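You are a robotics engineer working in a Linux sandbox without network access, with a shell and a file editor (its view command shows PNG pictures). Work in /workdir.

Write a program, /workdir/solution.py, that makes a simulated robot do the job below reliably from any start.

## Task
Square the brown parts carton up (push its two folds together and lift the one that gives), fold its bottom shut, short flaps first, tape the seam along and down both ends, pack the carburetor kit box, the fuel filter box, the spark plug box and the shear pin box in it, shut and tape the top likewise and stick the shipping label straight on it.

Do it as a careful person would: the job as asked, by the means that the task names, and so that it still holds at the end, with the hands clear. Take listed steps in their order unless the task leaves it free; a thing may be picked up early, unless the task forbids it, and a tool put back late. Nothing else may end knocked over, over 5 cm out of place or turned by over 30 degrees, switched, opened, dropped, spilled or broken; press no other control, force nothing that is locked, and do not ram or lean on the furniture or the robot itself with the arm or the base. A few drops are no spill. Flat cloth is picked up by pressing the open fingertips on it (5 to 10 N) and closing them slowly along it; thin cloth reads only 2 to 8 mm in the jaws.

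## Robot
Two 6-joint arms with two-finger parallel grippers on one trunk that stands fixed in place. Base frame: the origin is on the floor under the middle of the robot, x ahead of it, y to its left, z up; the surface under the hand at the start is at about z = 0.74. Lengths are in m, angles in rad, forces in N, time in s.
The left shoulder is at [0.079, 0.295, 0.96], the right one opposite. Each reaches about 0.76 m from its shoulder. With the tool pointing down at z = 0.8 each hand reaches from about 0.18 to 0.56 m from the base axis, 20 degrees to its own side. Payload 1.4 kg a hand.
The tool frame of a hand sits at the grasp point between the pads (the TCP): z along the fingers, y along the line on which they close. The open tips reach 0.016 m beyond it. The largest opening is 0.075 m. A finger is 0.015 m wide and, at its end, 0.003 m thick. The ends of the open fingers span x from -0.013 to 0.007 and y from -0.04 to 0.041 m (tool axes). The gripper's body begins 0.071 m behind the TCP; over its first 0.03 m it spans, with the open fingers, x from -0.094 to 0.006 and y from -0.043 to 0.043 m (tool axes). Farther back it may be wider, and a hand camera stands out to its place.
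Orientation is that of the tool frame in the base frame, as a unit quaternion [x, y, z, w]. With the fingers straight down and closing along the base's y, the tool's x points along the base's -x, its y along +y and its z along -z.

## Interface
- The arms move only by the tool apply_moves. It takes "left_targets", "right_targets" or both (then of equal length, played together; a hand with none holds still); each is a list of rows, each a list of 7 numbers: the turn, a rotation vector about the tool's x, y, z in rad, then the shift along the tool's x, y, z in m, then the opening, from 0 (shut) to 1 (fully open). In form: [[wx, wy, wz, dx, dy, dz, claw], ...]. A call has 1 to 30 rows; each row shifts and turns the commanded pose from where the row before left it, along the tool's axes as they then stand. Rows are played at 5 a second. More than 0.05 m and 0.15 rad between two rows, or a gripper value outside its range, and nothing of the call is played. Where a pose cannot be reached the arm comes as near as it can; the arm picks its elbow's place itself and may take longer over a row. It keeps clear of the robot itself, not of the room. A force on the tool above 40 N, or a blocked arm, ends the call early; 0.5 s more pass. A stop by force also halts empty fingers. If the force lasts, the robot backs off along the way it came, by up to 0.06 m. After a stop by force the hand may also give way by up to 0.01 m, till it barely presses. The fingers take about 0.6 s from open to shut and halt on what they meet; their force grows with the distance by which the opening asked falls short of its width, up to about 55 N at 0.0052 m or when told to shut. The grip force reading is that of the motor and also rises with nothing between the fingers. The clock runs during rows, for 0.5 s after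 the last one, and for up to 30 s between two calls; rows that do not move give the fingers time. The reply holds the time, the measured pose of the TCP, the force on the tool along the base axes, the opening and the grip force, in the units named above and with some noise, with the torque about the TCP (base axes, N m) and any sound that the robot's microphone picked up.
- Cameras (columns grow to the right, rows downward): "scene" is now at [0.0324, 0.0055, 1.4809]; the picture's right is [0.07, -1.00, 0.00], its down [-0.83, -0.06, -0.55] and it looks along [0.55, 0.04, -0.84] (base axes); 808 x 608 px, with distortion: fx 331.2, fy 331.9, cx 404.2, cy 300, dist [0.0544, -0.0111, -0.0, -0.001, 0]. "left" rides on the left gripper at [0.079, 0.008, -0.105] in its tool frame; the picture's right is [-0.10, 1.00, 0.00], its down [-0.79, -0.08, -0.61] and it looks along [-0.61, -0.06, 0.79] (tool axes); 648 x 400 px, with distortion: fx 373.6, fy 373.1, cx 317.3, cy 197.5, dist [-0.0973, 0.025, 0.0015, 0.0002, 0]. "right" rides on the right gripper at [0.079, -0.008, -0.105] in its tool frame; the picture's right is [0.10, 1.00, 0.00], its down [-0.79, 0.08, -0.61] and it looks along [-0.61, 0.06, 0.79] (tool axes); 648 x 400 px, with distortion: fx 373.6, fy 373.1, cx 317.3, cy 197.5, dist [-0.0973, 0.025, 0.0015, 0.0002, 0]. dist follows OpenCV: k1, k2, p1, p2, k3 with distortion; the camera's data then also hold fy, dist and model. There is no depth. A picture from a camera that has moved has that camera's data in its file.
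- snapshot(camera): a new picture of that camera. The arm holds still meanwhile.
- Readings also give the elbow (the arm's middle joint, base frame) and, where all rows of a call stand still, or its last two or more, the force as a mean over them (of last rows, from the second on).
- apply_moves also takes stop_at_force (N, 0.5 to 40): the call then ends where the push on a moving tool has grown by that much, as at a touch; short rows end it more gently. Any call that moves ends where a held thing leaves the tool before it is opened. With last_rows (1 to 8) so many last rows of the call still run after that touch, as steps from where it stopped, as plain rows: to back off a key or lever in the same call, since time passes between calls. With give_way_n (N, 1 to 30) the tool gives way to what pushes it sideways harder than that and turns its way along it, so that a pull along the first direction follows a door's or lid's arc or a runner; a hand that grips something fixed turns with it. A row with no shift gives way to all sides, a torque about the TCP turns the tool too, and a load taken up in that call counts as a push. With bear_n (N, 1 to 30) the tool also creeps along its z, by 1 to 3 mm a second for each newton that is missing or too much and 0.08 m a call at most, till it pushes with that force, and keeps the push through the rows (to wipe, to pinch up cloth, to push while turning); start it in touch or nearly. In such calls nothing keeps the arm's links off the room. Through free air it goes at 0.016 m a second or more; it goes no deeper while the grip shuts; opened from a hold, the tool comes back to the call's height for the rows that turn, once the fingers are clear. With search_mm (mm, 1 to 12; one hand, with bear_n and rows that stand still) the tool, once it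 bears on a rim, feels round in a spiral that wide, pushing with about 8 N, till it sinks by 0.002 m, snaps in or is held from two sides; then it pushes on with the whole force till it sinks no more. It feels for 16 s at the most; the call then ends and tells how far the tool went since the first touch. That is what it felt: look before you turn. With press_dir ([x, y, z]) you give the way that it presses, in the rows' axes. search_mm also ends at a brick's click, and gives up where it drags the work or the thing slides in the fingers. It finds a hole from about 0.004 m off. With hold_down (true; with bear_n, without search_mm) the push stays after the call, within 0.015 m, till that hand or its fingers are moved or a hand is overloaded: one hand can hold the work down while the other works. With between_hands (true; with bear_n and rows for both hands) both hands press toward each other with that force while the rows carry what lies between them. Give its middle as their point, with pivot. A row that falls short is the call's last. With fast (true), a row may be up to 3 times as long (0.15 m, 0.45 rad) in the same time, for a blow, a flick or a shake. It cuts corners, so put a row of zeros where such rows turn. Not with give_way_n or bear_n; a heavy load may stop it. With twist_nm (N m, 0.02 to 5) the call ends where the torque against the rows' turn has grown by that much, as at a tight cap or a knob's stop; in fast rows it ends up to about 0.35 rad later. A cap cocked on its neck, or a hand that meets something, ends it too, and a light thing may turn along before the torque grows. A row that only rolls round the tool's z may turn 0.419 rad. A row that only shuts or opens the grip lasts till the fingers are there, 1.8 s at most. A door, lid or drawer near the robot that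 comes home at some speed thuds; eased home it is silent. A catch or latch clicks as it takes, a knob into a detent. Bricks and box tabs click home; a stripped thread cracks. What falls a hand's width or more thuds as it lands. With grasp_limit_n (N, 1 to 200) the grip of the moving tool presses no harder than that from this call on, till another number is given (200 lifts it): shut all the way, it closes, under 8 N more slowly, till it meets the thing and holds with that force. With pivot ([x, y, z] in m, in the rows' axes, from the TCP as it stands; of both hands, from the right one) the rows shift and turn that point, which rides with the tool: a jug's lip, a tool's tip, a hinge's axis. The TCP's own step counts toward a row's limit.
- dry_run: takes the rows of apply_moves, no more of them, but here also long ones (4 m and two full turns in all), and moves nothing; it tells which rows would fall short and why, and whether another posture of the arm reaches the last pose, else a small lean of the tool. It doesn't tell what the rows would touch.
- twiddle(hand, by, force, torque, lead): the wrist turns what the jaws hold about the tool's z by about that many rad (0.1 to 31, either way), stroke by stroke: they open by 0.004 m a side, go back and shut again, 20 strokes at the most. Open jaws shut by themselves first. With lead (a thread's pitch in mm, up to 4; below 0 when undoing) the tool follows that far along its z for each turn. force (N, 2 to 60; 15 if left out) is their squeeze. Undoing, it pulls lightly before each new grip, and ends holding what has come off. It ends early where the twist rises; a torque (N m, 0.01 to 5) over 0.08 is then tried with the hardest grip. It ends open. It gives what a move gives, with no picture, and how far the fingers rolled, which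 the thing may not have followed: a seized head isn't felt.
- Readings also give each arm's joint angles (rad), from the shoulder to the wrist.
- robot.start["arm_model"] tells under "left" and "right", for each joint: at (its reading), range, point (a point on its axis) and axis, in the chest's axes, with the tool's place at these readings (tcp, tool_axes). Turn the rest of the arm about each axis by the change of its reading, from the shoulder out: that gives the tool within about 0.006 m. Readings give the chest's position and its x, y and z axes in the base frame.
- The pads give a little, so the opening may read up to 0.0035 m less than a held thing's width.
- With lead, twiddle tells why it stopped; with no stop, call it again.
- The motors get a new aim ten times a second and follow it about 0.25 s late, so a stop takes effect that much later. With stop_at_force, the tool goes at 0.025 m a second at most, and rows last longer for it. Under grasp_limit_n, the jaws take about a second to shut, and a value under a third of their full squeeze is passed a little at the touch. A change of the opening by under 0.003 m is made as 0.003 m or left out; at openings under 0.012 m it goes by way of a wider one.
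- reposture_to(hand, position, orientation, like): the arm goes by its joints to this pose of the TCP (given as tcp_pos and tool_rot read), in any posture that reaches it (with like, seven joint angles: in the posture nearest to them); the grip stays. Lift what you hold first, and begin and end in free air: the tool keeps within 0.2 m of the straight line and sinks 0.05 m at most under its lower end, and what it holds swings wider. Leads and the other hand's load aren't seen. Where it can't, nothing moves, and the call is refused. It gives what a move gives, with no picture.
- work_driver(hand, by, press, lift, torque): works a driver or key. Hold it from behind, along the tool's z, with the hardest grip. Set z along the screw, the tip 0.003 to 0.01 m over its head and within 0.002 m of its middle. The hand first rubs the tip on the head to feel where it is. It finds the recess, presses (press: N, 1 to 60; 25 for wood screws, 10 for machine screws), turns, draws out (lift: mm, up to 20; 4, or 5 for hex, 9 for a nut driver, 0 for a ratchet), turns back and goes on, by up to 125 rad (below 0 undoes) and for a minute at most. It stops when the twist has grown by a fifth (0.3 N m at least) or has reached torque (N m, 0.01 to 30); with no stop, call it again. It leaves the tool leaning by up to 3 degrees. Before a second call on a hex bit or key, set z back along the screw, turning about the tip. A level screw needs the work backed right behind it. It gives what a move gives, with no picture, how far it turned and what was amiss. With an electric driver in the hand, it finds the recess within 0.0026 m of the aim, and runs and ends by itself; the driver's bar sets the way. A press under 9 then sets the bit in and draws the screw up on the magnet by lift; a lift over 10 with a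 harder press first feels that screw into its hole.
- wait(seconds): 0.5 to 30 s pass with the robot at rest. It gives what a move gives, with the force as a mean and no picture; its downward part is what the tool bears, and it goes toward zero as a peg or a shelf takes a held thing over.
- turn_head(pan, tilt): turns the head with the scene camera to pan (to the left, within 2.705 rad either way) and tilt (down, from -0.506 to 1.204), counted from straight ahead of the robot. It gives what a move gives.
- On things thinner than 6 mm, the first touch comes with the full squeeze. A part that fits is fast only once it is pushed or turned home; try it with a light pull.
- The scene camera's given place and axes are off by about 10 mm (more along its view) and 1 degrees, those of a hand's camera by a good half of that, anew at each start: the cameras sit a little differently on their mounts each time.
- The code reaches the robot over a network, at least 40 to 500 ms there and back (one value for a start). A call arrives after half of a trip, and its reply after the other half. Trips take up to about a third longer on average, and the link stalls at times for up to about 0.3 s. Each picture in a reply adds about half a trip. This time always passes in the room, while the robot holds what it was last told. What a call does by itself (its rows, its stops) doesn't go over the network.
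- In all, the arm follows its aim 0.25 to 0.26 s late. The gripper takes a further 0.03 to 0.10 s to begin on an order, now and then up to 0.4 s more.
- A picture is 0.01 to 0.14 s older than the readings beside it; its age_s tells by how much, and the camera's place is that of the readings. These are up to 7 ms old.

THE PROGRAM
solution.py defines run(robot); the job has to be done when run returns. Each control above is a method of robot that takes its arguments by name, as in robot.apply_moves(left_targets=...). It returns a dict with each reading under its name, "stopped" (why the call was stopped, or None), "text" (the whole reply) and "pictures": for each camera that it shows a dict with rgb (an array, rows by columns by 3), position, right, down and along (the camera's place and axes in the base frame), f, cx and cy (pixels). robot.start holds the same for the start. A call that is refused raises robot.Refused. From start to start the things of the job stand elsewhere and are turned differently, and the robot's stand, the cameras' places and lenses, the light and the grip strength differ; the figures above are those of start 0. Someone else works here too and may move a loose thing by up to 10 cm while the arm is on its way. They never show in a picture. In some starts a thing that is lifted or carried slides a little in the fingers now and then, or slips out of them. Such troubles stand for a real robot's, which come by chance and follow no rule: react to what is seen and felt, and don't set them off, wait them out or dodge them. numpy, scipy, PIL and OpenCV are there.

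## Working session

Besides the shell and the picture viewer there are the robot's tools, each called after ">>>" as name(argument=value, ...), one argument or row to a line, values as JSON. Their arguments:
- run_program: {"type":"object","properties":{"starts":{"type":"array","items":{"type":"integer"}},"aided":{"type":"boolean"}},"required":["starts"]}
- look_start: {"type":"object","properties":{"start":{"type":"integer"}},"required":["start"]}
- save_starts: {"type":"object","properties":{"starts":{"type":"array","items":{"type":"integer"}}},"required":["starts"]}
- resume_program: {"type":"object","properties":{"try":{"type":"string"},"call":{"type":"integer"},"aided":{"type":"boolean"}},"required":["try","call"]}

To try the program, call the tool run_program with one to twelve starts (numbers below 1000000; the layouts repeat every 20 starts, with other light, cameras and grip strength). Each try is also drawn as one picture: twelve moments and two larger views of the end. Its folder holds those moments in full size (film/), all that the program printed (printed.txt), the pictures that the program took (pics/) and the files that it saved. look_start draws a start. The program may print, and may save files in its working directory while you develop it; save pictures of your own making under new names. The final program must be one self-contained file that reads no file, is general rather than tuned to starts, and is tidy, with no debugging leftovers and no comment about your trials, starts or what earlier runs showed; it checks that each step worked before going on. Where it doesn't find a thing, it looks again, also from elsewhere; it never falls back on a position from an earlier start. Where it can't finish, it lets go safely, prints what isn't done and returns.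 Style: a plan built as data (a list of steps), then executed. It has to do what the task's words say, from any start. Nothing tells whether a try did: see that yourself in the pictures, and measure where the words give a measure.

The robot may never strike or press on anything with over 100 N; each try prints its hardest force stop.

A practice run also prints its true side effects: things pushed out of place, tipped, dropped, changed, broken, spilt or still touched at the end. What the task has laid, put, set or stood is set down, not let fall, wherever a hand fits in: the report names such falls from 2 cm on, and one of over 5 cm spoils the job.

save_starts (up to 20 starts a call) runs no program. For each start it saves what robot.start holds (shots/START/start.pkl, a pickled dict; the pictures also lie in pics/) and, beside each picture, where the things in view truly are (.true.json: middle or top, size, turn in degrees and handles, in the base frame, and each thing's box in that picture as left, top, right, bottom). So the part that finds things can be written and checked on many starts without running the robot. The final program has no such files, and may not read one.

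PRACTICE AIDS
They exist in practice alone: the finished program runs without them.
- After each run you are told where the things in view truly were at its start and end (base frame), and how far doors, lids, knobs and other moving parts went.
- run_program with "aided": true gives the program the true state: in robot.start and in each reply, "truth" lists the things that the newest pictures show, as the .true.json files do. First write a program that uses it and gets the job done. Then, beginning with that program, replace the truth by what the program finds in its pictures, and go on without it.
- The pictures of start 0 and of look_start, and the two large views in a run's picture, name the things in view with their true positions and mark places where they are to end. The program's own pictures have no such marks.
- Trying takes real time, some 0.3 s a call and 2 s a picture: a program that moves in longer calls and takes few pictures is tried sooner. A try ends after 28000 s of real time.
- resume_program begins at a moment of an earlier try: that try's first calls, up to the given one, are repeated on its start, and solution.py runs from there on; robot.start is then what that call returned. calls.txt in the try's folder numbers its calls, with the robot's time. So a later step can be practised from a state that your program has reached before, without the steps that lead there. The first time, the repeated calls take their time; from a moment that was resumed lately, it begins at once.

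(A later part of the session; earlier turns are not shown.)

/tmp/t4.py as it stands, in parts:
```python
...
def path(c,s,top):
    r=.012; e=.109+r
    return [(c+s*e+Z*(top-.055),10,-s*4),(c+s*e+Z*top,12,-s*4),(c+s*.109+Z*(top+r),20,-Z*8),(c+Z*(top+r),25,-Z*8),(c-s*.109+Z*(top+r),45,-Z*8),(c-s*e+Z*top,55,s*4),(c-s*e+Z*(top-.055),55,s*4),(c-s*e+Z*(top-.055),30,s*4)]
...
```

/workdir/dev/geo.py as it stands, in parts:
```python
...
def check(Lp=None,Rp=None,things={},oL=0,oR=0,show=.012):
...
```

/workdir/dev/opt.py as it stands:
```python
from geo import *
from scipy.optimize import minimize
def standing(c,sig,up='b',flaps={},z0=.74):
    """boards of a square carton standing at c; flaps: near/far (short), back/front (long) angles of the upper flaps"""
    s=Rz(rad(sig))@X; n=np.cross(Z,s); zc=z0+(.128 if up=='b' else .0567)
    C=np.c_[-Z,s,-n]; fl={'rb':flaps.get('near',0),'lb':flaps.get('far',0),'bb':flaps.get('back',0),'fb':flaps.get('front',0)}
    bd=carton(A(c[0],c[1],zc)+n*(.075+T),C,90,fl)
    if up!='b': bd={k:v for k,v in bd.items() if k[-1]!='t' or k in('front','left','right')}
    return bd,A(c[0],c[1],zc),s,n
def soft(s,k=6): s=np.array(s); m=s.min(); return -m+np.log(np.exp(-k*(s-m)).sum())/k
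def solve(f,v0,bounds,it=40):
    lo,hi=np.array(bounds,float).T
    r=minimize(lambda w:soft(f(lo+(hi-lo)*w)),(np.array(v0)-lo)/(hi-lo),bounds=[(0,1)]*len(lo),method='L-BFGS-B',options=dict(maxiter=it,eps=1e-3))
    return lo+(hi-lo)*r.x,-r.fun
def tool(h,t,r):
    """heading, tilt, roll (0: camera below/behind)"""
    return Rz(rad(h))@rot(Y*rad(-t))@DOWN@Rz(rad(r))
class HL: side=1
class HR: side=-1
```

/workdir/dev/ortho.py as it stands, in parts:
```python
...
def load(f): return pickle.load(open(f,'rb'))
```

```bash
cd /workdir; cat dev/stages.py; cat solution.py
```

```text
from opt import *
class Abort(Exception): pass
def ok(b):
    r=b.last
    if r.get('stopped') or any('hand out of reach' in k for k in r): raise Abort()
def raise_flap(b):
    L,R=b.L,b.R; C,W=cframe(b)
    RL=C@aim(-100,42,-X); RR=C@blade(15,28,A(.906,0,.42),-Y)
    pt=A(0,-.0375*np.sign(RR[0,1]),.016); a0=-.15; P=W(.02,-.14,0)
    b.move(R=[at(W(-.15,-.25,.1),RR,1,pt),at(W(-.15,-.25,.1),RR,1,pt),at(W(-.16,a0,.03),RR,1,pt)],L=[at(P+A(0,.03,.1),RL,0),at(P+Z*.03,RL),at(P+Z*.03,RL)]); ok(b)
    b.move(R=[at(W(-.16,a0,-.012),RR,1,pt),at(W(-.16,a0,-.010),RR,1,pt)],L=[at(P+Z*.003,RL),press(L,P+Z*.012,RL,(0,0,-18))],step=.01,tag='down'); ok(b)
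    z0=where(R,pt)[2]-.74; PL=tip(L)
    b.move(R=[at(W(-.135,a0,z0-.005),RR,1,pt),press(R,W(-.135,a0,z0),RR,C@A(6,0,-3),1,pt)],L=[press(L,PL,RL,(0,0,-18)),press(L,PL,RL,C@A(-4,0,-18))],step=.006,tag='slide'); ok(b)
    b0=(C.T@(where(R,pt)-W(0,0,0)))[0]; H=W(b0+.075,a0,z0)
    sweep(b,R,pt,RR,H,-C[:,0],Z,.075,72,4,7,lead=12,g=1,other=lambda F:press(L,PL,RL,A(-.6*F[0],-.6*F[1],-18)))
    b.move(R=[at(W(-.11,a0,.06),RR,1,pt),at(W(-.15,a0,.05),RR,1,pt)],L=[press(L,PL,RL,(0,0,-10)),at(PL+Z*.01,RL)],step=.015); ok(b)
    b.via(L,[at(W(0,.06,.15),RL)]); b.snap('scene')
def pinch(b):
    L,R=b.L,b.R; C,W=cframe(b)
    H=W(-.053,-.045,.009); p,Rm=back_frame_tool(H,C,46)
    b.via(R,[(p-Rm[:,2]*.055,Rm,.85)]); ok(b); b.snap('right')
    b.via(R,[(p,Rm,.85)],step=.01); ok(b); b.snap('right')
    b.via(R,[(p,Rm,0)]); ok(b); b.snap('right')
def open_up(b,be=36):
    L,R=b.L,b.R
    Lp,Rp,H,B,B0=twist(0,be,-.05)
    b.move(L=[(Lp[0]+A(0,.08,.03),Lp[1],0),Lp],R=[(R.cp+Z*.08,R.cR,0),Rp]); ok(b); b.snap('scene')
    for us in ((0,.1,.2,.3),(.4,.5,.6),(.7,.8,.9),(1,),):
        tw=[twist(u,be,.015*u) for u in us]
        b.move(L=[t[0] for t in tw],R=[t[1] for t in tw],step=.02,tag='twist'); ok(b); b.snap('scene')
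    t=twist(1,be,.04); b.move(L=[t[0]],R=[t[1]],step=.01,tag='twist'); ok(b); b.snap('scene')
def let_go(b,be=36):
    Lp,Rp,H,B,B0=twist(1,be)
    b.via(b.L,[at(H+B0@rot(X*rad(k))@A(.035,.105,.005),Lp[1],0) for k in (20,40)]+[(Lp[0]+A(-.03,.15,.15),Lp[1],0)],step=.02); ok(b); b.snap('scene')
def stand(b,be=25):
    L,R=b.L,b.R
    Lp,Rp,H,B,B0=twist(1,36); H1,B1=stand_pose((.40,.0),-35,.77)
    b.via(R,[(*back_frame_tool(H+(H1-H)*t,slerp(B,B1,t),36+(be-36)*t),0) for t in (.25,.5,.75,1)]); ok(b); b.snap('scene')
    H1,B1=stand_pose((.40,.0),-35,.735)
    b.via(R,[(*back_frame_tool(H1,B1,be),0)],step=.01); ok(b); b.snap('scene')
def sframe(b):
    """standing carton from truth: centre of the walls, seam direction s (to far right), n (to far left)"""
    t=b.truth['carton']; f=A(*t['centre']); s=Rz(rad(t['yaw']))@X; s*=np.sign(s[0]); n=np.cross(Z,s)
    c=(f+A(*b.truth['carton back wall']['centre']))/2
    return c,s,n
def stand2(b,c,sig,be=35):
    L,R=b.L,b.R
    Lp,Rp,H,B,B0=twist(1,36); H1,B1=stand_pose(c,sig,.775)
    b.via(R,[(*back_frame_tool(H+(H1-H)*t,slerp(B,B1,t),36+(be-36)*t),0) for t in (.25,.5,.75,1)]); ok(b)
    H1,B1=stand_pose(c,sig,.735)
    b.via(R,[(*back_frame_tool(H1,B1,be),0)],step=.01); ok(b)
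    H=H1+(R.p-R.cp)
    b.via(R,[(*loaded(-1,*back_frame_tool(H,B1,k),A(0,0,-5)),0) for k in (be,25,15,5)],step=.01); ok(b); b.snap('scene')
    p,Rm=R.p,R.Rm
    b.via(R,[(p,Rm,0),(p,Rm,.8),(p,Rm,.8),(p+Z*.03,Rm@rot(X*0),.8),(p+A(-.01,-.06,.06),aim(40,25,-X),.8)],step=.015); ok(b); b.snap('scene')
def lean(s,t,x): return frame(-Z*math.cos(rad(t))+s*math.sin(rad(t)),x)
def arcs(b,arms,goals,Ft=5,tag='arc',g_=(0,0)):
    """arms: (hand,H,inward,r,Rfun); goals: list of angle tuples"""
    job={}
    for i,(h,H,s,r,Rf) in enumerate(arms):
        job[h.name[0].upper()]=[press(h,H+r*(Z*math.cos(rad(g[i]))+s*math.sin(rad(g[i]))),Rf(g[i]),Ft*(s*math.cos(rad(g[i]))-Z*math.sin(rad(g[i]))),h.grip) for g in goals]
    b.move(**job,step=.012,tag=tag); ok(b)
def long_flaps(b,upto=(0,15,30,45,60,75,90)):
    L,R=b.L,b.R; c,s,n=sframe(b)
    if s[1]>0 and s[0]<.5: s,n=-s,-n
    HL=c+n*.083+Z*.053-s*.03; HR=c-n*.083+Z*.053-s*.03
    fL=lambda a:tool(-97,np.interp(a,[0,90],[56,44]),np.interp(a,[0,90],[-7,-42]))
    fR=lambda a:tool(np.interp(a,[0,90],[35,70]),np.interp(a,[0,90],[43,40]),np.interp(a,[0,90],[-3,-50]))
    arms=[(L,HL,-n,.052,fL),(R,HR,n,.052,fR)]
    b.move(L=[at(HL+n*.03+Z*.125,fL(0),0),at(HL+n*.03+Z*.05,fL(0),0)],R=[at(HR-n*.055+Z*.11,fR(0),0),at(HR-n*.05+Z*.045,fR(0),0)]); ok(b); b.snap('scene')
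    arcs(b,arms,[(0,-10)],2)
    for a in upto[1:]: arcs(b,arms,[(a,a)],6)
    b.snap('scene')
def sframe2(b,sig=-50):
    c,s,n=sframe(b); s0=Rz(rad(sig))@X
    if s@s0<0: s=-s
    return c,s,np.cross(Z,s),deg(math.atan2(s[1],s[0]))
def tl(a,xs,*ps): return tool(*[np.interp(a,xs,[p[i] for p in ps]) for i in range(3)])
def short_flaps(b,deep=128):
    L,R=b.L,b.R; c,s,n,sg=sframe2(b)
    HL=c-s*.107+Z*.049; HR=c+s*.107+Z*.049
    fL=lambda a:tl(a,[0,90,150],(sg,35,0),(sg,27,0),(sg,18,0))
    fR=lambda a:tl(a,[0,90,160],(77,41,0),(100,37,22),(75,27,-8))
    arms=[(L,HL,s,.05,fL),(R,HR,-s,.05,fR)]
    b.move(L=[at(HL-s*.05+Z*.11,fL(0),1),at(HL-s*.03+Z*.05,fL(0),1)],R=[at(HR+s*.05+Z*.11,aim(60,40,-X),0),at(HR+s*.035+Z*.05,fR(0),0)]); ok(b)
    arcs(b,arms,[(0,0)],2); arcs(b,arms,[(a,a) for a in (10,20,30,45)]); sq(b); arcs(b,arms,[(a,a) for a in (60,75,90)],6); sq(b)
    for g in (100,110,120,130,140):
        arcs(b,arms,[(g,g)],6)
        if min(b.truth[f'carton {k} bottom flap']['now'] for k in ('left','right'))>deep: break
    b.snap('scene')
    b.move(L=[at(HL+s*.045+Z*.01,fL(90)),at(HL+s*.03+Z*.05,fL(60)),at(HL+s*.01+Z*.11,fL(0))],R=[at(HR-s*.045+Z*.01,fR(90)),at(HR-s*.04+Z*.05,fR(60)),at(HR-s*.02+Z*.11,fR(0))],step=.02); ok(b); b.snap('scene')
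def long2(b):
    L,R=b.L,b.R; c,s,n,sg=sframe2(b)
    HL=c+n*.079+Z*.053-s*.02; HR=c-n*.079+Z*.053-s*.0
    fL=lambda a:tl(a,[0,90],(-94,56,-7),(-94,44,-42)); fR=lambda a:tl(a,[0,90],(43,43,-3),(78,40,-50))
    RR=tool(sg+90,33,0); P=c+Z*.049-n*.035
    b.move(L=[at(HL+n*.04+Z*.125,fL(0),0),at(HL+n*.03+Z*.045,fL(0),0)],R=[at(P+Z*.09+n*.02,RR,1),at(P+Z*.045+n*.01,RR,1)]); ok(b); b.snap('right')
    b.via(R,[at(P-Z*.015,RR,1),press(R,P-Z*.018,RR,(0,0,-8),1)],step=.012,tag='hold'); ok(b); b.snap('right')
    aL=(L,HL,-n,.047,fL); aR=(R,HR,n,.052,fR)
    arcs(b,[aL],[(0,)],2); arcs(b,[aL],[(10,),(20,),(30,)],6); b.snap('scene')
    arcs(b,[aL],[(40,)],6)
    b.via(R,[at(P+Z*.03-n*.01,RR,1),at(P+Z*.10-n*.04,RR,1),at(HR-n*.06+Z*.11,fR(0),0),at(HR-n*.055+Z*.045,fR(0),0)],step=.02); ok(b); b.snap('scene')
    aL=(L,HL,-n,.052,fL)
    for gs in ([(40,-10),(40,0),(40,15),(45,30)],[(50,45),(60,60)],[(75,75),(90,90)]): arcs(b,[aL,aR],gs,7)
    b.snap('scene')
def sq(b):
    if abs(b.truth['carton left wall']['now']-90)>12: raise Abort()
def fold(b,arms,goal,Ft=5,lead=14,n=20,wig=None,cap=10,tag='fold'):
    """closed-loop arcs. arms: (hand,H,inward,r,Rfun). wig: sideways direction for the first arm"""
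    F=[Ft]*len(arms); Fr=[0.]*len(arms); last=None; goal=np.broadcast_to(goal,len(arms))
    for it in range(n):
        D=[tip(h)-H for h,H,s,r,Rf in arms]
        ph=np.array([deg(math.atan2(d@a[2],d[2])) for d,a in zip(D,arms)]); rr=[math.hypot(d@a[2],d[2]) for d,a in zip(D,arms)]
        b.log('    felt',ph.round(),(np.array(rr)*1e3).round(),F,np.round(Fr,1))
        if (ph>goal-3).all(): return True
        job={}; tg=np.minimum(np.minimum(ph+lead,(ph-goal).min()+goal+2*lead),goal+2); stall=False
        for i,(h,H,s,r,Rf) in enumerate(arms):
            if last is not None and ph[i]-last[i]<.3*(ltg[i]-last[i]) and ltg[i]-last[i]>8: F[i]=min(cap,F[i]+1); stall=True
            Fr[i]=float(np.clip(Fr[i]+100*(r-rr[i]),-2.5,2.5))
        for i,(h,H,s,r,Rf) in enumerate(arms):
            er=lambda a:Z*math.cos(rad(a))+s*math.sin(rad(a)); m=(ph[i]+tg[i])/2
            side=[0] if wig is None or not stall or ph.max()<50 else [1,-.7,0]
            job[h.name[0].upper()]=[press(h,H+r*er(tg[i]),Rf(tg[i]),F[i]*er(m+90)+Fr[i]*er(m)+(0 if wig is None else wig*k*(1-2*i)),h.grip) for k in side]
        last,ltg=ph,tg
        b.move(**job,step=.012,tag=tag); ok(b)
    return False
def short_flaps(b,deep=130):
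    L,R=b.L,b.R; c,s,n,sg=sframe2(b)
    HL=c-s*.109+Z*.049; HR=c+s*.109+Z*.049
    fL=lambda a:tl(a,[0,25,60],(sg+2,20,0),(sg+2,25,0),(sg+2,35,0))
    fR=lambda a:tl(a,[0,90,160],(77,41,0),(100,37,22),(75,27,-8))
    arms=[(L,HL,s,.055,fL),(R,HR,-s,.055,fR)]
    b.move(L=[at(HL-s*.06+Z*.11,tool(sg,40,0),1),at(HL-s*.04+Z*.055,fL(0),1)],R=[at(HR+s*.05+Z*.11,aim(60,40,-X),0),at(HR+s*.035+Z*.055,fR(0),0)]); ok(b)
    arcs(b,arms,[(-5,-5)],2); fold(b,arms,45,4); sq(b); fold(b,arms,deep,5,wig=n*3,n=14)
    b.snap('scene')
    b.move(L=[at(HL+s*.045+Z*.01,fL(90)),at(HL+s*.03+Z*.05,fL(90)),at(HL+s*.01+Z*.11,fL(90))],R=[at(HR-s*.045+Z*.01,fR(90)),at(HR-s*.04+Z*.05,fR(60)),at(HR-s*.02+Z*.11,fR(0))],step=.02); ok(b); b.snap('scene')
    if min(b.truth[f'carton {k} bottom flap']['now'] for k in ('left','right'))<55: raise Abort()
KV=A(150,150,300)
def servo(b,goals,cap=11,gain=1.,its=1,tol=.004,tag='servo',step=.012):
    """goals: {hand:(P,R)}; each hand's push h.push is carried from call to call"""
    for it in range(its):
        job={h.name[0].upper():[press(h,P,R,h.push,h.grip)] for h,(P,R) in goals.items()}
        b.move(**job,step=step,tag=tag); ok(b); worst=0
        for h,(P,R) in goals.items():
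            e=P-tip(h); worst=max(worst,np.linalg.norm(e)); F=h.push+gain*KV*e
            h.push=F*min(1,cap/max(1e-6,np.linalg.norm(F)))
        b.log('    felt',*[(h.name[0],((P-tip(h))*1e3).round(),h.push.round(1)) for h,(P,R) in goals.items()])
        if worst<tol: break
PARK_R=(A(.14,-.58,1.04),tool(-74,25,0),.8)
def gun_truth(b):
    t=b.truth['red tape gun']; return A(*t['handles'][0]),Rz(rad(t['yaw']))
def turn_gun(b):
    R=b.R; o,G=gun_truth(b)
    gp,gR=gun_grip(0); P=o+G@gp; RG=G@gR
    b.via(R,[(P+Z*.15,RG,.8),(P+Z*.04,RG,.8)]); ok(b)
    b.via(R,[(P,RG,.8),(P,RG,.8)],step=.012); b.via(R,[(P,RG,0)]*3,tag='grip')
    b.via(R,[(P+Z*.04,RG,0)],step=.012,tag='lift')
    c=o+G@A(.1244,.024,0); c2=A(min(c[0],.42),c[1],c[2]); G2=Rz(rad(-90)); o2=c2-G2@A(.1244,.024,0)
    b.via(R,[((o+o2)/2+Z*.04,Rz(rad(-45))@gR,0),(o2+G2@gp+Z*.04,G2@gR,0)],tag='turn'); ok(b)
    b.via(R,[(o2+G2@gp,G2@gR,0)],step=.008,tag='set'); b.via(R,[(None,None,.8)]*3+[(o2+G2@gp+Z*.12,G2@gR,.8)])
    b.truth['red tape gun']=dict(handles=[o2+A(.002,.006,0)],yaw=-89,centre=None); b.via(R,[(A(.33,-.33,.95),DOWN,.8)]); b.snap('right'); b.log(b.truth['red tape gun'],o2)
def take_gun(b,tau=20):
    R=b.R; o,G=gun_truth(b); g=gun_grip2(tau); P=o+G@g[0]; RG=G@g[1]; b.head(0,1.0)
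    b.via(R,[(P-RG[:,2]*.14,RG,.8),(P-RG[:,2]*.04,RG,.8)]); ok(b)
    b.via(R,[(P,RG,.8),(P,RG,.8)],step=.012); b.via(R,[(P,RG,0)]*3,tag='grip')
    return lift_gun(b,g)
def lift_gun(b,g):
    R=b.R; P0,G=gun_now(R,g)
    b.via(R,[gun_wp(P0+Z*.02,G,g),gun_wp(P0+Z*.1,G,g)],step=.015,tag='lift'); ok(b)
    b.via(R,[gun_wp(A(.46,-.45,.95),gun_frame(-90,70),g),gun_wp(A(.50,-.25,.93),gun_frame(-50,20),g)],tag='up'); ok(b)
    return g
def straddle(b,ss=-.07):
    L=b.L; c,s,n,sg=sframe2(b); top=c+Z*.057+s*ss; RL=tool(sg,36,0)
    b.via(L,[at(top+Z*.08,RL,1),at(top+Z*.035,RL,1)]); ok(b)
    b.via(L,[press(L,top+Z*.015,RL,(0,0,-8),1),press(L,top+Z*.008,RL,(0,0,-11),1)],step=.012,tag='straddle'); ok(b)
    b.via(L,[press(L,top,RL,(0,0,-12),k) for k in (.9,.8,.7,.6,.5,.4,.4)],step=.012,tag='straddle'); ok(b)
def true_roller(b,g):
    t=b.truth['red tape gun']; h=A(*t['handles'][0]); d=A(*t['centre'])-h; P,G=gun_now(b.R,g)
    e=unit(A(.0937,.0177,0)); w=unit(G[:,2]-unit(d)*(G[:,2]@unit(d))); Gt=frame(w,d)@frame(Z,e).T
    return h+Gt@ROLLER,Gt
class Taper:
    def __init__(t,b,g,h=.057):
        t.b=b; t.g=g; c,t.s,t.n,t.sg=sframe2(b); t.top=c+Z*h; t.dn=0; t.M=np.array([t.s,t.n,Z]); t.look()
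    def look(t):
        b=t.b; P,G=gun_now(b.R,t.g); t.p=t.M@(P-t.top); t.gam=deg(math.atan2(G[:,0]@t.s,-G[2,0]))
        c,s,n,sg=sframe2(b); Pt,Gt=true_roller(b,t.g); d=Pt-c-Z*.057
        b.log('    roller',(t.p*1e3).round(),'true',(A(d@s,d@n,d[2])*1e3).round(),'gam',round(t.gam),'roll',round(deg(G[2,2])),round(deg(Gt[2,2])),'dn',round(t.dn*1e3),'c',(t.M@(c+Z*.057-t.top)*1e3).round(),round(sg-t.sg))
    def to(t,ss,z,gam,Fs=0,Fz=0,step=.008):
        b=t.b; b.via(b.R,[gun_wp(t.top+t.s*ss+t.n*t.dn+Z*z,gun_frame(t.sg,gam),t.g,t.s*Fs-Z*Fz)],step=step); ok(b); t.look(); t.dn-=.7*t.p[1]
import sys; sys.path.insert(0,'/workdir/dev')
from stages import *
def run(robot):
    b=Bot(robot); L,R=b.L,b.R
    try:
        b.snap('right'); T=Taper(b,gun_grip2(20)); T.to(.14,-.04,2); b.snap('left')
        T.to(.121,-.04,2,-4); s0=T.p[0]; z=-.04
        while T.p[0]>s0-.008 and z<.06:
            z+=.012; T.to(s0,z,np.interp(z,[-.04,.03],[2,10]),np.interp(z,[-.01,.02],[-4,-2.5]))
        b.snap('left'); zt=T.p[2]; s1=T.p[0]
        T.to(s1-.005,zt,12,-1,3); T.to(s1-.015,zt,14,-1,6); b.snap('left')
        for ss in (.05,.02,-.005): T.to(ss,zt,14,-2,6)
        b.snap('left'); b.snap('scene')
        RL=L.Rm; P=tip(L)
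        b.via(L,[at(P+Z*.0,RL),at(P+Z*.03,RL),at(P+Z*.06-T.s*.03+T.n*.12,RL)],step=.015); ok(b); b.snap('scene'); b.snap('left')
    except Abort: b.snap('scene')
```

```bash
cd /workdir; cat dev/geo.py dev/opt.py; cat dev/see dev/last; tail -45 runs/049_start8/log.txt | cut -c1-260; tail -25 runs/049_start8/calls.txt
```

```text
import sys; sys.path.insert(0,'/workdir/dev')
from lib import *
def _line(a,b,r,n): return [(*(A(*a)+(A(*b)-A(*a))*k/max(1,n-1)),r) for k in range(n)]
def hand_balls(o):
    B=[]
    for s in (-1,1):
        for z in (.0145,.008,0,-.01,-.02,-.032,-.045,-.056):
            th=.003+(.016-z)*.33; r=min(th,.024)/2
            x0=np.interp(-z,[-.016,.02,.035,.045,.06],[-.005,-.04,-.06,-.094,-.094])
            n=max(2,int((.006-x0)/max(.006,r*1.5)))
            B+=_line((x0+r,s*(o/2+r),z),(.006-r,s*(o/2+r),z),r,n)
    nf=len(B)
    for y in (-.03,0,.03): B+=_line((-.08,y,-.085),(-.008,y,-.085),.016,4)
    B+=_line((-.044,0,-.11),(-.044,0,-.166),.031,3)
    B+=_line((.01,0,-.105),(.07,0,-.125),.009,4)+[(.088,0,-.12,.018)]
    return np.array(B),nf
_H={}
def balls(side,p,R,o=0.):
    """spheres (x,y,z,r) of a whole arm, or None; second value: number that belong to the fingers"""
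    q=ik(side,p,R)
    if q is None: return None,0
    key=round(o,3)
    if key not in _H: _H[key]=hand_balls(o)
    H,nf=_H[key]; _,_,P,Ax=fk(side,q)
    B=[np.c_[p+H[:,:3]@R.T,H[:,3]]]
    up=side*Ax[4]; f=unit(P[4]-P[3])
    B.append(np.array(_line(P[4]-up*.0,P[4]+up*.055,.032,3)+_line(P[3],P[4]+up*.04,.032,3)))
    n=np.cross(Ax[2],unit(P[3]-P[2]))
    B.append(np.array(_line(P[3],P[2]-n*.055,.036,8)+_line(P[2],P[1],.042,7)+[(*P[0]-Z*.06,.05)]))
    return np.vstack(B),nf
def gap(Ba,Bb): return float((np.linalg.norm(Ba[:,None,:3]-Bb[None,:,:3],axis=2)-Ba[:,None,3]-Bb[None,:,3]).min())
def box_gap(B,c,Rm,half):
    d=np.abs((B[:,:3]-c)@Rm)-half
    return float((np.linalg.norm(np.maximum(d,0),axis=1)+np.minimum(d.max(1),0)-B[:,3]).min())
PLATE=(A(0,0,.835),np.eye(3),A(.16,.44,.015))
def plate_gap(B): return box_gap(B[:-8],*PLATE)
def carton(c,C,al=2,flaps={}):
    """boards as name:(centre,R,half). C columns: b (toward top), a (left), up; c = middle of the front wall's outer face"""
    t=.0037; al=rad(al); u=A(0,-math.cos(al),math.sin(al)); out={}
    p0=A(0,.105,t); p1=A(0,-.105,t); p2=p1+.15*u; p3=p0+.15*u
    for n,(a,b,h) in dict(front=(p0,p1,.053),right=(p1,p2,.049),back=(p2,p3,.053),left=(p3,p0,.049)).items():
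        d=unit(b-a); nrm=np.cross(d,X)*-1; m=(a+b)/2; l=np.linalg.norm(b-a)/2
        out[n]=(m+nrm*t/2,np.c_[X,d,np.cross(X,d)],A(h,l,t/2))
        for e,s in (('b',-1),('t',1)):
            f=rad(flaps.get(n[0]+e,0)); v=s*X*math.cos(f)-nrm*math.sin(f); w=nrm*math.cos(f)+s*X*math.sin(f)
            out[n[0]+e]=(m+s*X*h+v*.0375+w*t/2,np.c_[v,d,np.cross(v,d)],A(.0375,l-.003,t/2))
    return {k:(c+C@m,C@Rm,h) for k,(m,Rm,h) in out.items()}
def check(Lp=None,Rp=None,things={},oL=0,oR=0,show=.012):
    out=[];Bs={}
    for n,side,w,o in (('L',1,Lp,oL),('R',-1,Rp,oR)):
        if w is None: continue
        B,nf=balls(side,w[0],w[1],o)
        if B is None: out.append(n+' UNREACH'); continue
        Bs[n]=B
        s=f'{n} m{margin(side,w[0],w[1]):.2f} pl{plate_gap(B)*1e3:.0f} tb{((B[nf:,2]-B[nf:,3]).min()-.74)*1e3:.0f}'
        for k,bx in things.items():
            g,gf=box_gap(B[nf:],*bx),box_gap(B[:nf],*bx)
            if g<show: s+=f' {k}:{g*1e3:.0f}'
            if gf<show/3: s+=f' {k}(f):{gf*1e3:.0f}'
        out.append(s)
    if len(Bs)==2: out.append(f"LR{gap(Bs['L'],Bs['R'])*1e3:.0f}")
    return ' | '.join(out)
def draw(Lp=None,Rp=None,things={},oL=0,oR=0,views=((180,89),(200,25),(-90,10)),size=330,span=.8,mid=(.35,0,.88)):
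    ims=[]
    for az,el in views:
        e=A(math.cos(rad(az))*math.cos(rad(el)),math.sin(rad(az))*math.cos(rad(el)),math.sin(rad(el))); r=unit(np.cross(Z,e)); u=np.cross(e,r); k=size/span
        px=lambda P:np.c_[size/2+k*((P-mid)@r),size/2-k*((P-mid)@u)].astype(np.int32)
        items=[]
        for side,w,o,col in ((1,Lp,oL,(90,140,255)),(-1,Rp,oR,(255,120,100))):
            if w is None: continue
            B,nf=balls(side,w[0],w[1],o)
            if B is not None: items+=[(b[:3]@e,'c',b,col) for b in B]
        for n,(c,Rm,h) in {**things,'plate':PLATE}.items():
            for ax in range(3):
                i,j=(ax+1)%3,(ax+2)%3; s=np.sign(Rm[:,ax]@e)
                P=np.array([c+Rm[:,ax]*h[ax]*s+Rm[:,i]*h[i]*a+Rm[:,j]*h[j]*b for a,b in((-1,-1),(1,-1),(1,1),(-1,1))])
                sh=.6+.4*abs(Rm[:,ax]@unit(A(.3,.5,.8))); col=(120,120,120) if n=='plate' else (220,170,100)
                items.append((P.mean(0)@e-(1 if n=='plate' and el>30 else 0),'p',P,tuple(int(x*sh) for x in col)))
        im=np.full((size,size,3),245,np.uint8)
        cv2.polylines(im,[px(np.array([[.2,-.5,.74],[.7,-.5,.74],[.7,.5,.74],[.2,.5,.74]]))],True,(150,150,150))
        for _,t,g,col in sorted(items,key=lambda x:x[0]):
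            if t=='c': c=tuple(px(g[None,:3])[0].tolist()); cv2.circle(im,c,max(1,int(g[3]*k)),col,-1); cv2.circle(im,c,max(1,int(g[3]*k)),tuple(int(x*.7) for x in col),1)
            else: cv2.fillPoly(im,[px(g)],col); cv2.polylines(im,[px(g)],True,(60,40,0))
        ims.append(im)
    return np.hstack(ims)
def sheet(rows,f='/workdir/pics/a.png',cols=1):
    while len(rows)%cols: rows=rows+[rows[0]*0]
    cv2.imwrite(f,np.vstack([np.hstack(rows[i:i+cols]) for i in range(0,len(rows),cols)])[...,::-1])
ROLLER=A(.229,-.037,0)
def gun_grip(tau,u=None):
    """tool pose in the gun's frame"""
    t=rad(tau); R=frame(A(math.sin(t),0,-math.cos(t)),-X)
    u=np.interp(tau,[0,15,30,45],[-.003,.015,.032,.042]) if u is None else u
    return A(u,0,-.022)-R[:,2]*.016+(A(math.tan(t)*.0,0,0)),R
def gun_frame(sig,gam):
    g=rad(gam); f=Rz(rad(sig))@X; u=f*math.sin(g)-Z*math.cos(g); v=f*math.cos(g)+Z*math.sin(g)
    return np.c_[u,v,np.cross(u,v)]
def gun_tool(P,G,grip): return P+G@(grip[0]-ROLLER),G@grip[1]
def gun_grip2(tau,u=.05):
    t=rad(tau); R=frame(A(math.sin(t),0,-math.cos(t)),X)
    return A(u,0,-.022)-R[:,2]*.016,R
GCOM=A(.11,.01,0); GW=4.5
def gun_wp(P,G,grip,F=(0,0,0),w=GW):
    p,R=gun_tool(P,G,grip); com=P+G@(GCOM-ROLLER)
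    return (*loaded(-1,p,R,np.asarray(F,float)+Z*w,at=P,M=np.cross(com-P,Z*w)),0)
def gun_now(h,grip):
    G=h.Rm@grip[1].T; return h.p-G@(grip[0]-ROLLER),G

T=.0037
def back_frame_tool(H,B,beta,s=.095,d=.032):
    """tool pinching the back bottom flap. H: bottom end of hinge p3; B: columns b,a,n of the back wall; s: distance from p3"""
    be=rad(beta); z=B[:,0]*math.cos(be)-B[:,2]*math.sin(be); R=frame(z,-B[:,1])
    return H-B[:,1]*s-z*(.075-d+.016),R
def held(H,B,al,beta):
    """boards of the carton whose back wall is at H,B"""
    a=rad(al); p3=A(-.053,.105-.15*math.cos(a),T+.15*math.sin(a))
    return carton(H-B@p3,B,al,{'bb':-beta})
def corners(boards):
    return np.array([c+Rm@(h*A(i,j,0)) for c,Rm,h in boards.values() for i in(-1,1) for j in(-1,1)])
def twist(u,be,push=0.):
    I=lambda a,b:a+(b-a)*u
    B0=Rz(rad(I(5,50)))@rot(Y*rad(90-I(82,56)))@rot(X*rad(-I(12,16))); H=A(I(.33,.45),I(-.06,-.01),I(.96,1.09)+.4*u*(1-u))
    B=B0@rot(X*rad(176*u)); RL=aim(I(-62,-68),I(46,66),-Z+.01*X)@Rz(rad(-45))
    return at(H+B0@A(.035,.105,.005-push),RL,0),(*back_frame_tool(H,B,be),0),H,B,B0
def slerp(Ra,Rb,t): return Ra@rot(rotvec(Ra.T@Rb)*t)
def stand_pose(c,sig,z=.74):
    """H,B of the back wall for a tube standing bottom up at c with seam heading sig"""
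    a=Rz(rad(sig))@X; B=np.c_[-Z,a,np.cross(-Z,a)]
    return A(c[0],c[1],z+.181)+B[:,2]*.075+a*.105,B
def gun_balls(P,G):
    B=_line((-.05,0,0),(.05,0,0),.016,6)+[(.1244+.03*math.cos(a),.024+.03*math.sin(a),0,.028) for a in np.arange(0,6.2,.7)]+_line((.17,-.02,0),(.215,-.025,0),.022,3)
    B=np.array(B); return np.c_[P+(B[:,:3]-ROLLER)@G.T,B[:,3]]
def tcheck(P,G,g,Lp=None,things={},oL=0,F=(0,0,0)):
    Rp=gun_tool(P,G,g); s=check(Lp,Rp,things,oL,.022)+f' ld{margin(-1,*gun_wp(P,G,g,F)[:2]):.2f}'
    if Lp is not None: s+=f' Lgun{gap(balls(1,Lp[0],Lp[1],oL)[0],gun_balls(P,G))*1e3:.0f}'
    return s
from geo import *
from scipy.optimize import minimize
def standing(c,sig,up='b',flaps={},z0=.74):
    """boards of a square carton standing at c; flaps: near/far (short), back/front (long) angles of the upper flaps"""
    s=Rz(rad(sig))@X; n=np.cross(Z,s); zc=z0+(.128 if up=='b' else .0567)
    C=np.c_[-Z,s,-n]; fl={'rb':flaps.get('near',0),'lb':flaps.get('far',0),'bb':flaps.get('back',0),'fb':flaps.get('front',0)}
    bd=carton(A(c[0],c[1],zc)+n*(.075+T),C,90,fl)
    if up!='b': bd={k:v for k,v in bd.items() if k[-1]!='t' or k in('front','left','right')}
    return bd,A(c[0],c[1],zc),s,n
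def soft(s,k=6): s=np.array(s); m=s.min(); return -m+np.log(np.exp(-k*(s-m)).sum())/k
def solve(f,v0,bounds,it=40):
    lo,hi=np.array(bounds,float).T
    r=minimize(lambda w:soft(f(lo+(hi-lo)*w)),(np.array(v0)-lo)/(hi-lo),bounds=[(0,1)]*len(lo),method='L-BFGS-B',options=dict(maxiter=it,eps=1e-3))
    return lo+(hi-lo)*r.x,-r.fun
def tool(h,t,r):
    """heading, tilt, roll (0: camera below/behind)"""
    return Rz(rad(h))@rot(Y*rad(-t))@DOWN@Rz(rad(r))
class HL: side=1
class HR: side=-1
#!/bin/bash
# see [loglines] [cols] [scale] : tail of the last log, montage of the pictures taken after the resume
D=$(/workdir/dev/last); grep -v felt $D/log.txt | cut -c1-190 | tail -${1:-20}
N=$(grep -c ' snap ' $D/log.txt); [ -n "$4" ] && N=$4
python3 /workdir/dev/mont.py /workdir/pics/a.png ${2:-4} ${3:-0.5} - $(ls $D/pics/*.png | sort -V | tail -$N)
#!/bin/bash
ls -d /workdir/runs/*/ | sort -V | tail -${1:-1} | head -1 | sed 's:/$::'
resumed /workdir/runs/048_start8/state.pkl 215.5 215.6 0.0021
#1 snap right  C[422,24,869]y144t90 bbf90 fbf88 ftf4.2 lbf90 rbf90 rw87
    roller [163.  -0. -34.] true [167.  -1. -48.] gam 3 roll 0 -1 dn 0 c [0. 0. 0.] 0
#2  R 519,-133,1073 e-5,-5,-35 F3,-1,-4 o22   | C[422,24,869]y144t90 bbf90 fbf88 ftf4.2 lbf90 rbf90 rw87
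    roller [142.  -0. -39.] true [146.  -1. -52.] gam 2 roll 0 -1 dn 0 c [0. 0. 0.] 0
#3 snap left  C[422,24,869]y144t90 bbf90 fbf88 ftf4.2 lbf90 rbf90 rw87
#4  R 498,-118,1070 e18,-19,-20 F9,-3,-2 o22   | C[422,24,869]y144t90 bbf90 fbf88 ftf4.2 lbf90 rbf90 rw87
    roller [110.  -1. -41.] true [116.  -2. -54.] gam 0 roll 0 -1 dn 0 c [-0. -0.  0.] 0
#5  R 492,-110,1084 e23,-21,-19 F8,-2,-2 o22   | C[422,24,869]y144t90 bbf90 fbf88 ftf4.2 lbf90 rbf90 rw87
    roller [108.   4. -27.] true [117.   1. -42.] gam 2 roll 0 -1 dn 0 c [-0. -0.  0.] 0
#6  R 486,-110,1092 e22,-21,-25 F4,-3,-7 o22  heard: rip | C[422,24,869]y144t90 bbf90 fbf88 ftf4.1 lbf90 rbf90 rw87
    roller [108.  -1. -21.] true [117.  -4. -35.] gam 4 roll 0 0 dn -2 c [-0. -0.  0.] 0
#7  R 483,-107,1103 e20,-19,-28 F2,-2,-8 o22   | C[422,24,869]y144t90 bbf90 fbf88 ftf4.1 lbf90 rbf90 rw87
    roller [108.  -2. -10.] true [116.  -5. -23.] gam 5 roll 0 0 dn -1 c [-0. -0.  0.] 0
#8  R 479,-104,1116 e15,-18,-30 F6,-2,-6 o22   | C[422,24,869]y144t90 bbf90 fbf88 ftf4.1 lbf90 rbf90 rw87
    roller [108.  -1.   3.] true [115.  -3. -12.] gam 6 roll 0 0 dn 0 c [-0. -0.  0.] 0
#9  R 476,-100,1130 e11,-14,-33 F3,-2,-6 o22   | C[422,24,869]y144t90 bbf90 fbf88 ftf4.1 lbf90 rbf90 rw87
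    roller [108.   2.  16.] true [115.  -0.   1.] gam 8 roll 0 -1 dn 1 c [-0. -0.  0.] 0
#10  R 468,-94,1145 e7,-9,-30 F1,-1,-7 o22   | C[422,24,869]y144t90 bbf90 fbf88 ftf4.1 lbf90 rbf90 rw87
    roller [99.  3. 31.] true [105.   1.  16.] gam 8 roll 0 -1 dn -1 c [-0. -0.  0.] 0
#11 snap left  C[422,24,869]y144t90 bbf90 fbf88 ftf4.1 lbf90 rbf90 rw87
#12  R 447,-82,1145 e-2,-1,-10 F1,0,0 o22   | C[422,24,869]y144t90 bbf90 fbf88 ftf4.0 lbf90 rbf90 rw87
    roller [81. -2. 31.] true [87. -1. 17.] gam 10 roll 0 -1 dn -3 c [-0. -0.  0.] 0
#13  R 436,-74,1142 e5,-1,12 F1,-1,1 o22  heard: snap, rip | C[422,23,869]y144t90 bbf90 fbf90 ftf3.8 lbf90 rbf90 rw87
    roller [73. -4. 28.] true [83. -3. 14.] gam 12 roll 1 0 dn -1 c [-0. -1.  0.] 0
#14 snap left  C[422,23,869]y144t90 bbf90 fbf90 ftf3.8 lbf90 rbf90 rw87
#15  R 405,-48,1142 e7,0,16 F2,-2,2 o22  heard: rip | C[422,23,869]y144t90 bbf90 fbf90 ftf3.8 lbf90 rbf90 rw87
    roller [32. -0. 28.] true [43. -1. 14.] gam 11 roll 1 0 dn 1 c [-0. -1.  0.] 0
#16  R 381,-30,1143 e6,1,16 F3,1,4 o22  heard: rip | C[422,23,869]y144t90 bbf90 fbf90 ftf3.8 lbf90 rbf90 rw87
    roller [-0.  0. 29.] true [11. -2. 14.] gam 11 roll 1 0 dn 1 c [-0. -1.  0.] 0
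#17  R 361,-15,1143 e6,1,15 F3,0,4 o22  heard: rip | C[422,23,869]y144t90 bbf90 fbf90 ftf3.8 lbf90 rbf90 rw87
    roller [-24.  -0.  29.] true [-13.  -1.  14.] gam 11 roll 1 1 dn 1 c [-0. -1.  0.] 0
#18 snap left  C[422,23,869]y144t90 bbf90 fbf90 ftf3.8 lbf90 rbf90 rw87
#19 snap scene  C[422,23,869]y144t90 bbf90 fbf90 lbf90 lw87 rbf90 rw87
#20  L 305,0,949 e-45,-116,-58 F-2,2,4 o30  left hand out of reach, approached as far as the arm can: row 4 (row 4: the arm would meet the other arm; short by 0.015 m and 0.052 rad) | C[422,23,869]y144t90 bbf90 fbf90 lbf90 lw87 rbf90 rw87
#21 snap scene  C[422,23,869]y144t90 bbf90 fbf90 lbf90 lw87 rbf90 rw87
128 212.7 s apply_moves
129 212.8 s snapshot
130 214.3 s apply_moves
131 215.6 s apply_moves
132 215.7 s snapshot
133 216.9 s apply_moves
134 217.0 s snapshot
135 219.0 s apply_moves
136 220.2 s apply_moves
137 221.2 s apply_moves
138 222.2 s apply_moves
139 223.1 s apply_moves
140 224.1 s apply_moves
141 225.1 s apply_moves
142 225.2 s snapshot
143 226.4 s apply_moves
144 228.0 s apply_moves
145 228.1 s snapshot
146 229.9 s apply_moves
147 231.3 s apply_moves
148 232.6 s apply_moves
149 232.7 s snapshot
150 232.8 s snapshot
151 234.2 s apply_moves
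152 234.3 s snapshot
```

View /workdir/start0/pics/000_scene.png

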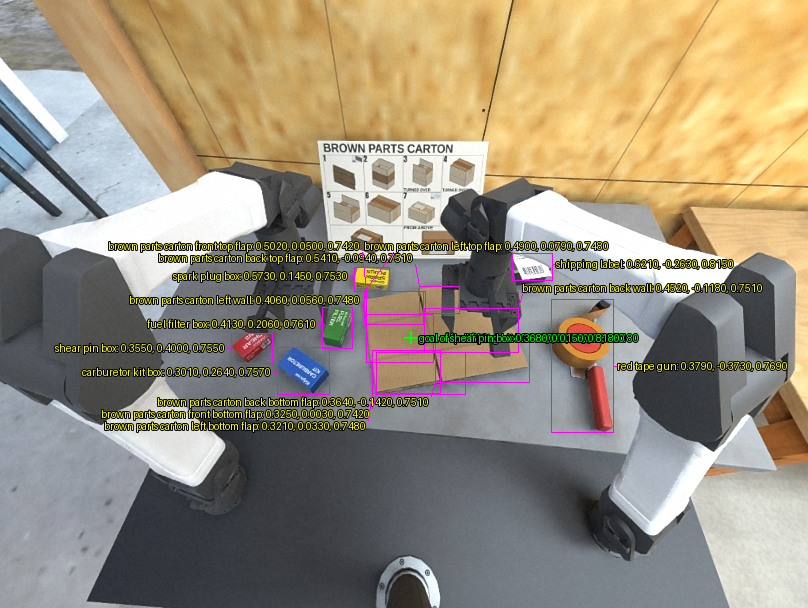

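```bash
cd /workdir; ls runs/049_start8/pics | tail -20; cat dev/mont.py dev/crop.py; python3 dev/mont.py pics/a.png 2 1.0 - $(ls runs/049_start8/pics/*left*.png | sort -V | tail -4); cat runs/049_start8/printed.txt | head; ls runs/049_start8
```

```text
169_right.json
169_right.png
171_left.json
171_left.png
180_left.json
180_left.png
183_left.json
183_left.png
188_left.json
188_left.png
189_scene.json
189_scene.png
191_scene.json
191_scene.png
#!/usr/bin/env python3
"""mont.py out cols scale [crop x0,y0,x1,y1|-] files...  (png or snap pkl)"""
import sys,pickle,os
from PIL import Image,ImageDraw
out,cols,sc,crop=sys.argv[1],int(sys.argv[2]),float(sys.argv[3]),sys.argv[4]
ims=[]
for f in sys.argv[5:]:
    im=Image.fromarray(pickle.load(open(f,'rb'))['pic']['rgb']) if f.endswith('.pkl') else Image.open(f).convert('RGB')
    if crop!='-': im=im.crop(tuple(map(int,crop.split(','))))
    im=im.resize((int(im.width*sc),int(im.height*sc)),Image.LANCZOS); d=ImageDraw.Draw(im); t=os.path.basename(f).replace('snap_','')[:-4]; d.rectangle((0,0,6*len(t)+4,12),fill='black'); d.text((2,0),t,fill='yellow'); ims.append(im)
w=max(i.width for i in ims);h=max(i.height for i in ims)
W=Image.new('RGB',(w*min(cols,len(ims)),h*((len(ims)+cols-1)//cols)))
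for k,i in enumerate(ims): W.paste(i,(k%cols*w,k//cols*h))
W.save(out)
import sys,cv2,numpy as np
# crop.py x0 y0 x1 y1 scale files...
x0,y0,x1,y1,k=map(float,sys.argv[1:6]); ims=[cv2.resize(cv2.imread(f)[int(y0):int(y1),int(x0):int(x1)],None,fx=k,fy=k,interpolation=cv2.INTER_CUBIC) for f in sys.argv[6:]]
cv2.imwrite('/workdir/pics/a.png',np.hstack(ims))
calls.txt
film
film.png
log.txt
pics
printed.txt
snap_001_right_.pkl
snap_003_left_.pkl
snap_011_left_.pkl
snap_014_left_.pkl
snap_018_left_.pkl
snap_019_scene_.pkl
snap_021_scene_.pkl
solution.py
state.pkl
```

View /workdir/pics/a.png

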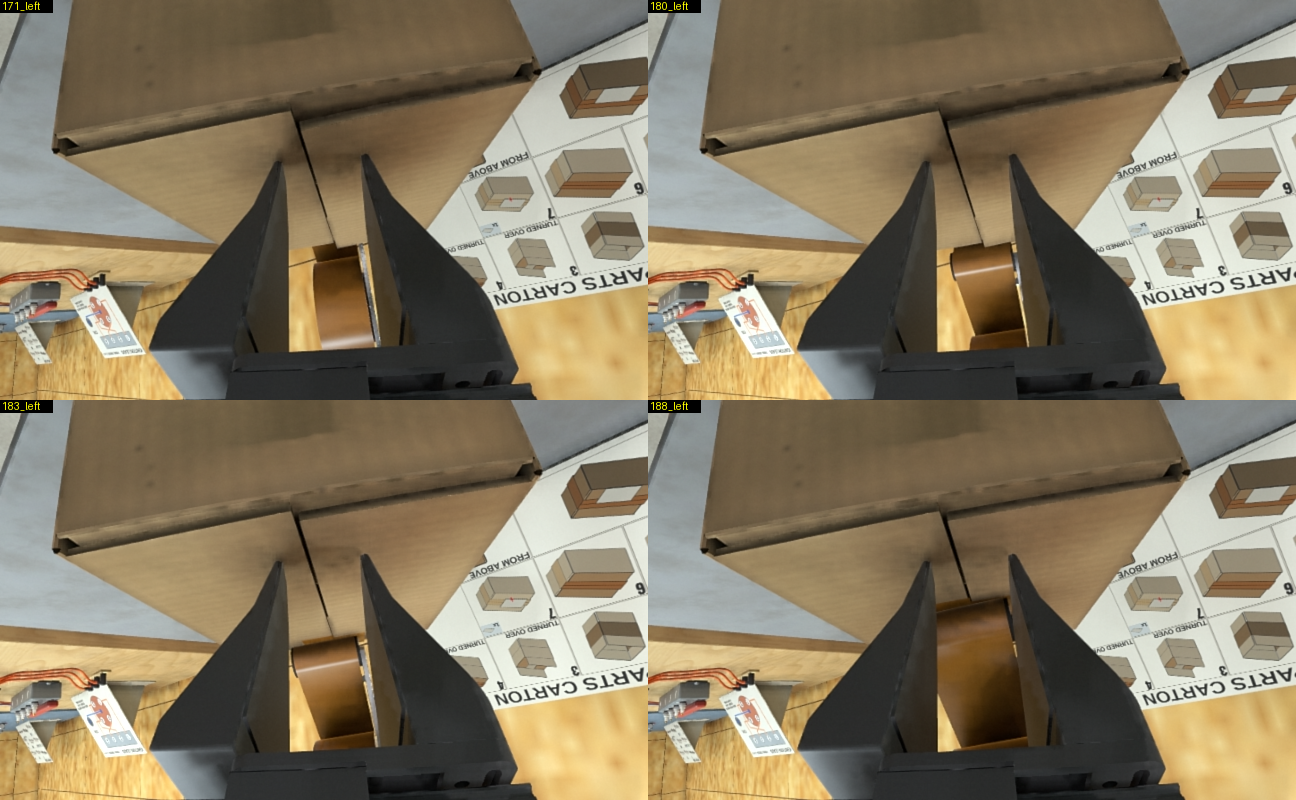

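```bash
cd /workdir; cat > /tmp/c.py <<'E'
import sys; sys.path.insert(0,'/workdir/dev')
from stages import *
st=pickle.load(open('runs/049_start8/state.pkl','rb'))
for t,v in list(st.items())[-4:]: print(t,v['p'],[c[0] for c in v['c']])
d=pickle.load(open('runs/049_start8/snap_019_scene_.pkl','rb'))
L=d['L'];R=d['R']; print(check((L[0],L[1]),(R[0],R[1]),{},.03,.022))
for t in d['truth']: print(t)
sg=-36; s=Rz(rad(sg))@X; n=np.cross(Z,s); P=L[0]+L[1][:,2]*.016
for dv,tl_ in (((-.02,0,.02),36),((-.05,.0,.03),36),((-.06,.05,.05),40),((-.05,.12,.06),40)):
    Q=P+s*dv[0]+n*dv[1]+Z*dv[2]; print(dv,check(at(Q,tool(sg,tl_,0)),(R[0],R[1]),{},.03,.022))
E
python3 /tmp/c.py
```

```text
229.9 (array([0.3038, 0.0004, 0.9469]), array([ 0.4053, -0.0482,  1.1423])) [array([0.2732, 0.0416, 0.893 ]), array([ 0.3988, -0.0482,  1.1265])]
231.3 (array([0.3038, 0.0004, 0.9469]), array([ 0.3806, -0.0296,  1.1429])) [array([0.2732, 0.0416, 0.893 ]), array([ 0.3751, -0.0308,  1.1274])]
232.6 (array([0.3038, 0.0004, 0.9469]), array([ 0.3608, -0.015 ,  1.1433])) [array([0.2732, 0.0416, 0.893 ]), array([ 0.3553, -0.0163,  1.1283])]
234.2 (array([ 0.305 , -0.0005,  0.9493]), array([ 0.3607, -0.015 ,  1.1433])) [array([ 0.305 , -0.0005,  0.9493]), array([ 0.3553, -0.0163,  1.1283])]
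L m1.04 pl127 tb110 | R m1.21 pl267 tb110 | LR11
{'name': 'brown parts carton', 'centre': [0.422, 0.023, 0.869], 'size': [0.21, 0.106, 0.004], 'yaw': 144.0, 'tilt': 90, 'foot_top_z': [0.816, 0.922]}
{'name': 'carburetor kit box', 'centre': [0.516, 0.378, 0.757], 'size': [0.1, 0.054, 0.034], 'yaw': -5.0, 'tilt': 0, 'foot_top_z': [0.74, 0.774]}
{'name': 'brown parts carton inside', 'top': [0.377, -0.039, 0.916], 'size': [0.198, 0.138], 'yaw': 144.0}
{'name': 'spark plug box', 'centre': [0.313, 0.286, 0.753], 'size': [0.088, 0.05, 0.026], 'yaw': 172.0, 'tilt': 0, 'foot_top_z': [0.74, 0.766]}
{'name': 'shear pin box', 'centre': [0.327, 0.404, 0.755], 'size': [0.07, 0.045, 0.03], 'yaw': -26.0, 'tilt': 0, 'foot_top_z': [0.74, 0.77]}
{'name': 'shipping label', 'centre': [0.6, -0.305, 0.815], 'size': [0.076, 0.114, 0.0], 'yaw': -90.0, 'tilt': 0, 'foot_top_z': [0.814, 0.816]}
{'name': 'brown parts carton right bottom flap', 'centre': [0.317, 0.002, 0.918], 'handles': [[0.356, 0.002, 0.918]], 'moves': 'turns', 'axis': [0.62, 0.78, 0.0], 'pivot': [0.287, 0.026, 0.918], 'now': 90.1, 'shut_open': [90.0, 0.0]}
{'name': 'brown parts carton right wall', 'centre': [0.287, 0.026, 0.869], 'moves': 'turns', 'axis': [0.0, 0.0, 1.0], 'pivot': [0.335, 0.084, 0.869], 'now': 87.4, 'shut_open': [90.0, 0.0]}
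{'name': 'red tape gun', 'centre': [0.384, -0.043, 1.085], 'size': [0.307, 0.125, 0.058], 'yaw': -38.0, 'tilt': 88, 'foot_top_z': [0.921, 1.249], 'handles': [[0.354, -0.022, 1.172]]}
{'name': 'brown parts carton back bottom flap', 'centre': [0.349, -0.066, 0.922], 'handles': [[0.339, -0.022, 0.922]], 'moves': 'turns', 'axis': [-0.81, 0.59, 0.0], 'pivot': [0.326, -0.097, 0.922], 'now': 90.3, 'shut_open': [90.0, 0.0]}
{'name': 'brown parts carton front bottom flap', 'centre': [0.399, -0.008, 0.922], 'handles': [[0.409, -0.052, 0.922]], 'moves': 'turns', 'axis': [0.81, -0.59, 0.0], 'pivot': [0.422, 0.023, 0.922], 'now': 90.3, 'shut_open': [90.0, 0.0]}
{'name': 'brown parts carton back wall', 'centre': [0.326, -0.097, 0.869], 'moves': 'turns', 'axis': [0.0, 0.0, 1.0], 'pivot': [0.242, -0.034, 0.869], 'now': 92.6, 'shut_open': [90.0, 0.0]}
{'name': 'brown parts carton left bottom flap', 'centre': [0.43, -0.076, 0.918], 'handles': [[0.392, -0.076, 0.918]], 'moves': 'turns', 'axis': [-0.62, -0.78, 0.0], 'pivot': [0.46, -0.1, 0.918], 'now': 90.1, 'shut_open': [90.0, 0.0]}
{'name': 'brown parts carton right top flap', 'centre': [0.288, 0.026, 0.781], 'handles': [[0.288, 0.025, 0.752]], 'moves': 'turns', 'axis': [-0.62, -0.78, 0.0], 'pivot': [0.287, 0.026, 0.82], 'now': 0.8, 'shut_open': [90.0, 0.0]}
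{'name': 'brown parts carton back top flap', 'centre': [0.326, -0.097, 0.778], 'handles': [[0.326, -0.098, 0.748]], 'moves': 'turns', 'axis': [0.81, -0.59, 0.0], 'pivot': [0.326, -0.097, 0.816], 'now': -0.5, 'shut_open': [90.0, 0.0]}
{'name': 'brown parts carton left wall', 'centre': [0.46, -0.1, 0.869], 'moves': 'turns', 'axis': [0.0, 0.0, 1.0], 'pivot': [0.412, -0.157, 0.869], 'now': 87.4, 'shut_open': [90.0, 0.0]}
(-0.02, 0, 0.02) L m0.95 pl145 tb110 | R m1.21 pl267 tb110 | LR25
(-0.05, 0.0, 0.03) L m0.89 pl147 tb110 | R m1.21 pl267 tb110 | LR49
(-0.06, 0.05, 0.05) L m0.91 pl164 tb110 | R m1.21 pl267 tb110 | LR71
(-0.05, 0.12, 0.06) L m0.89 pl182 tb110 | R m1.21 pl267 tb110 | LR81
```

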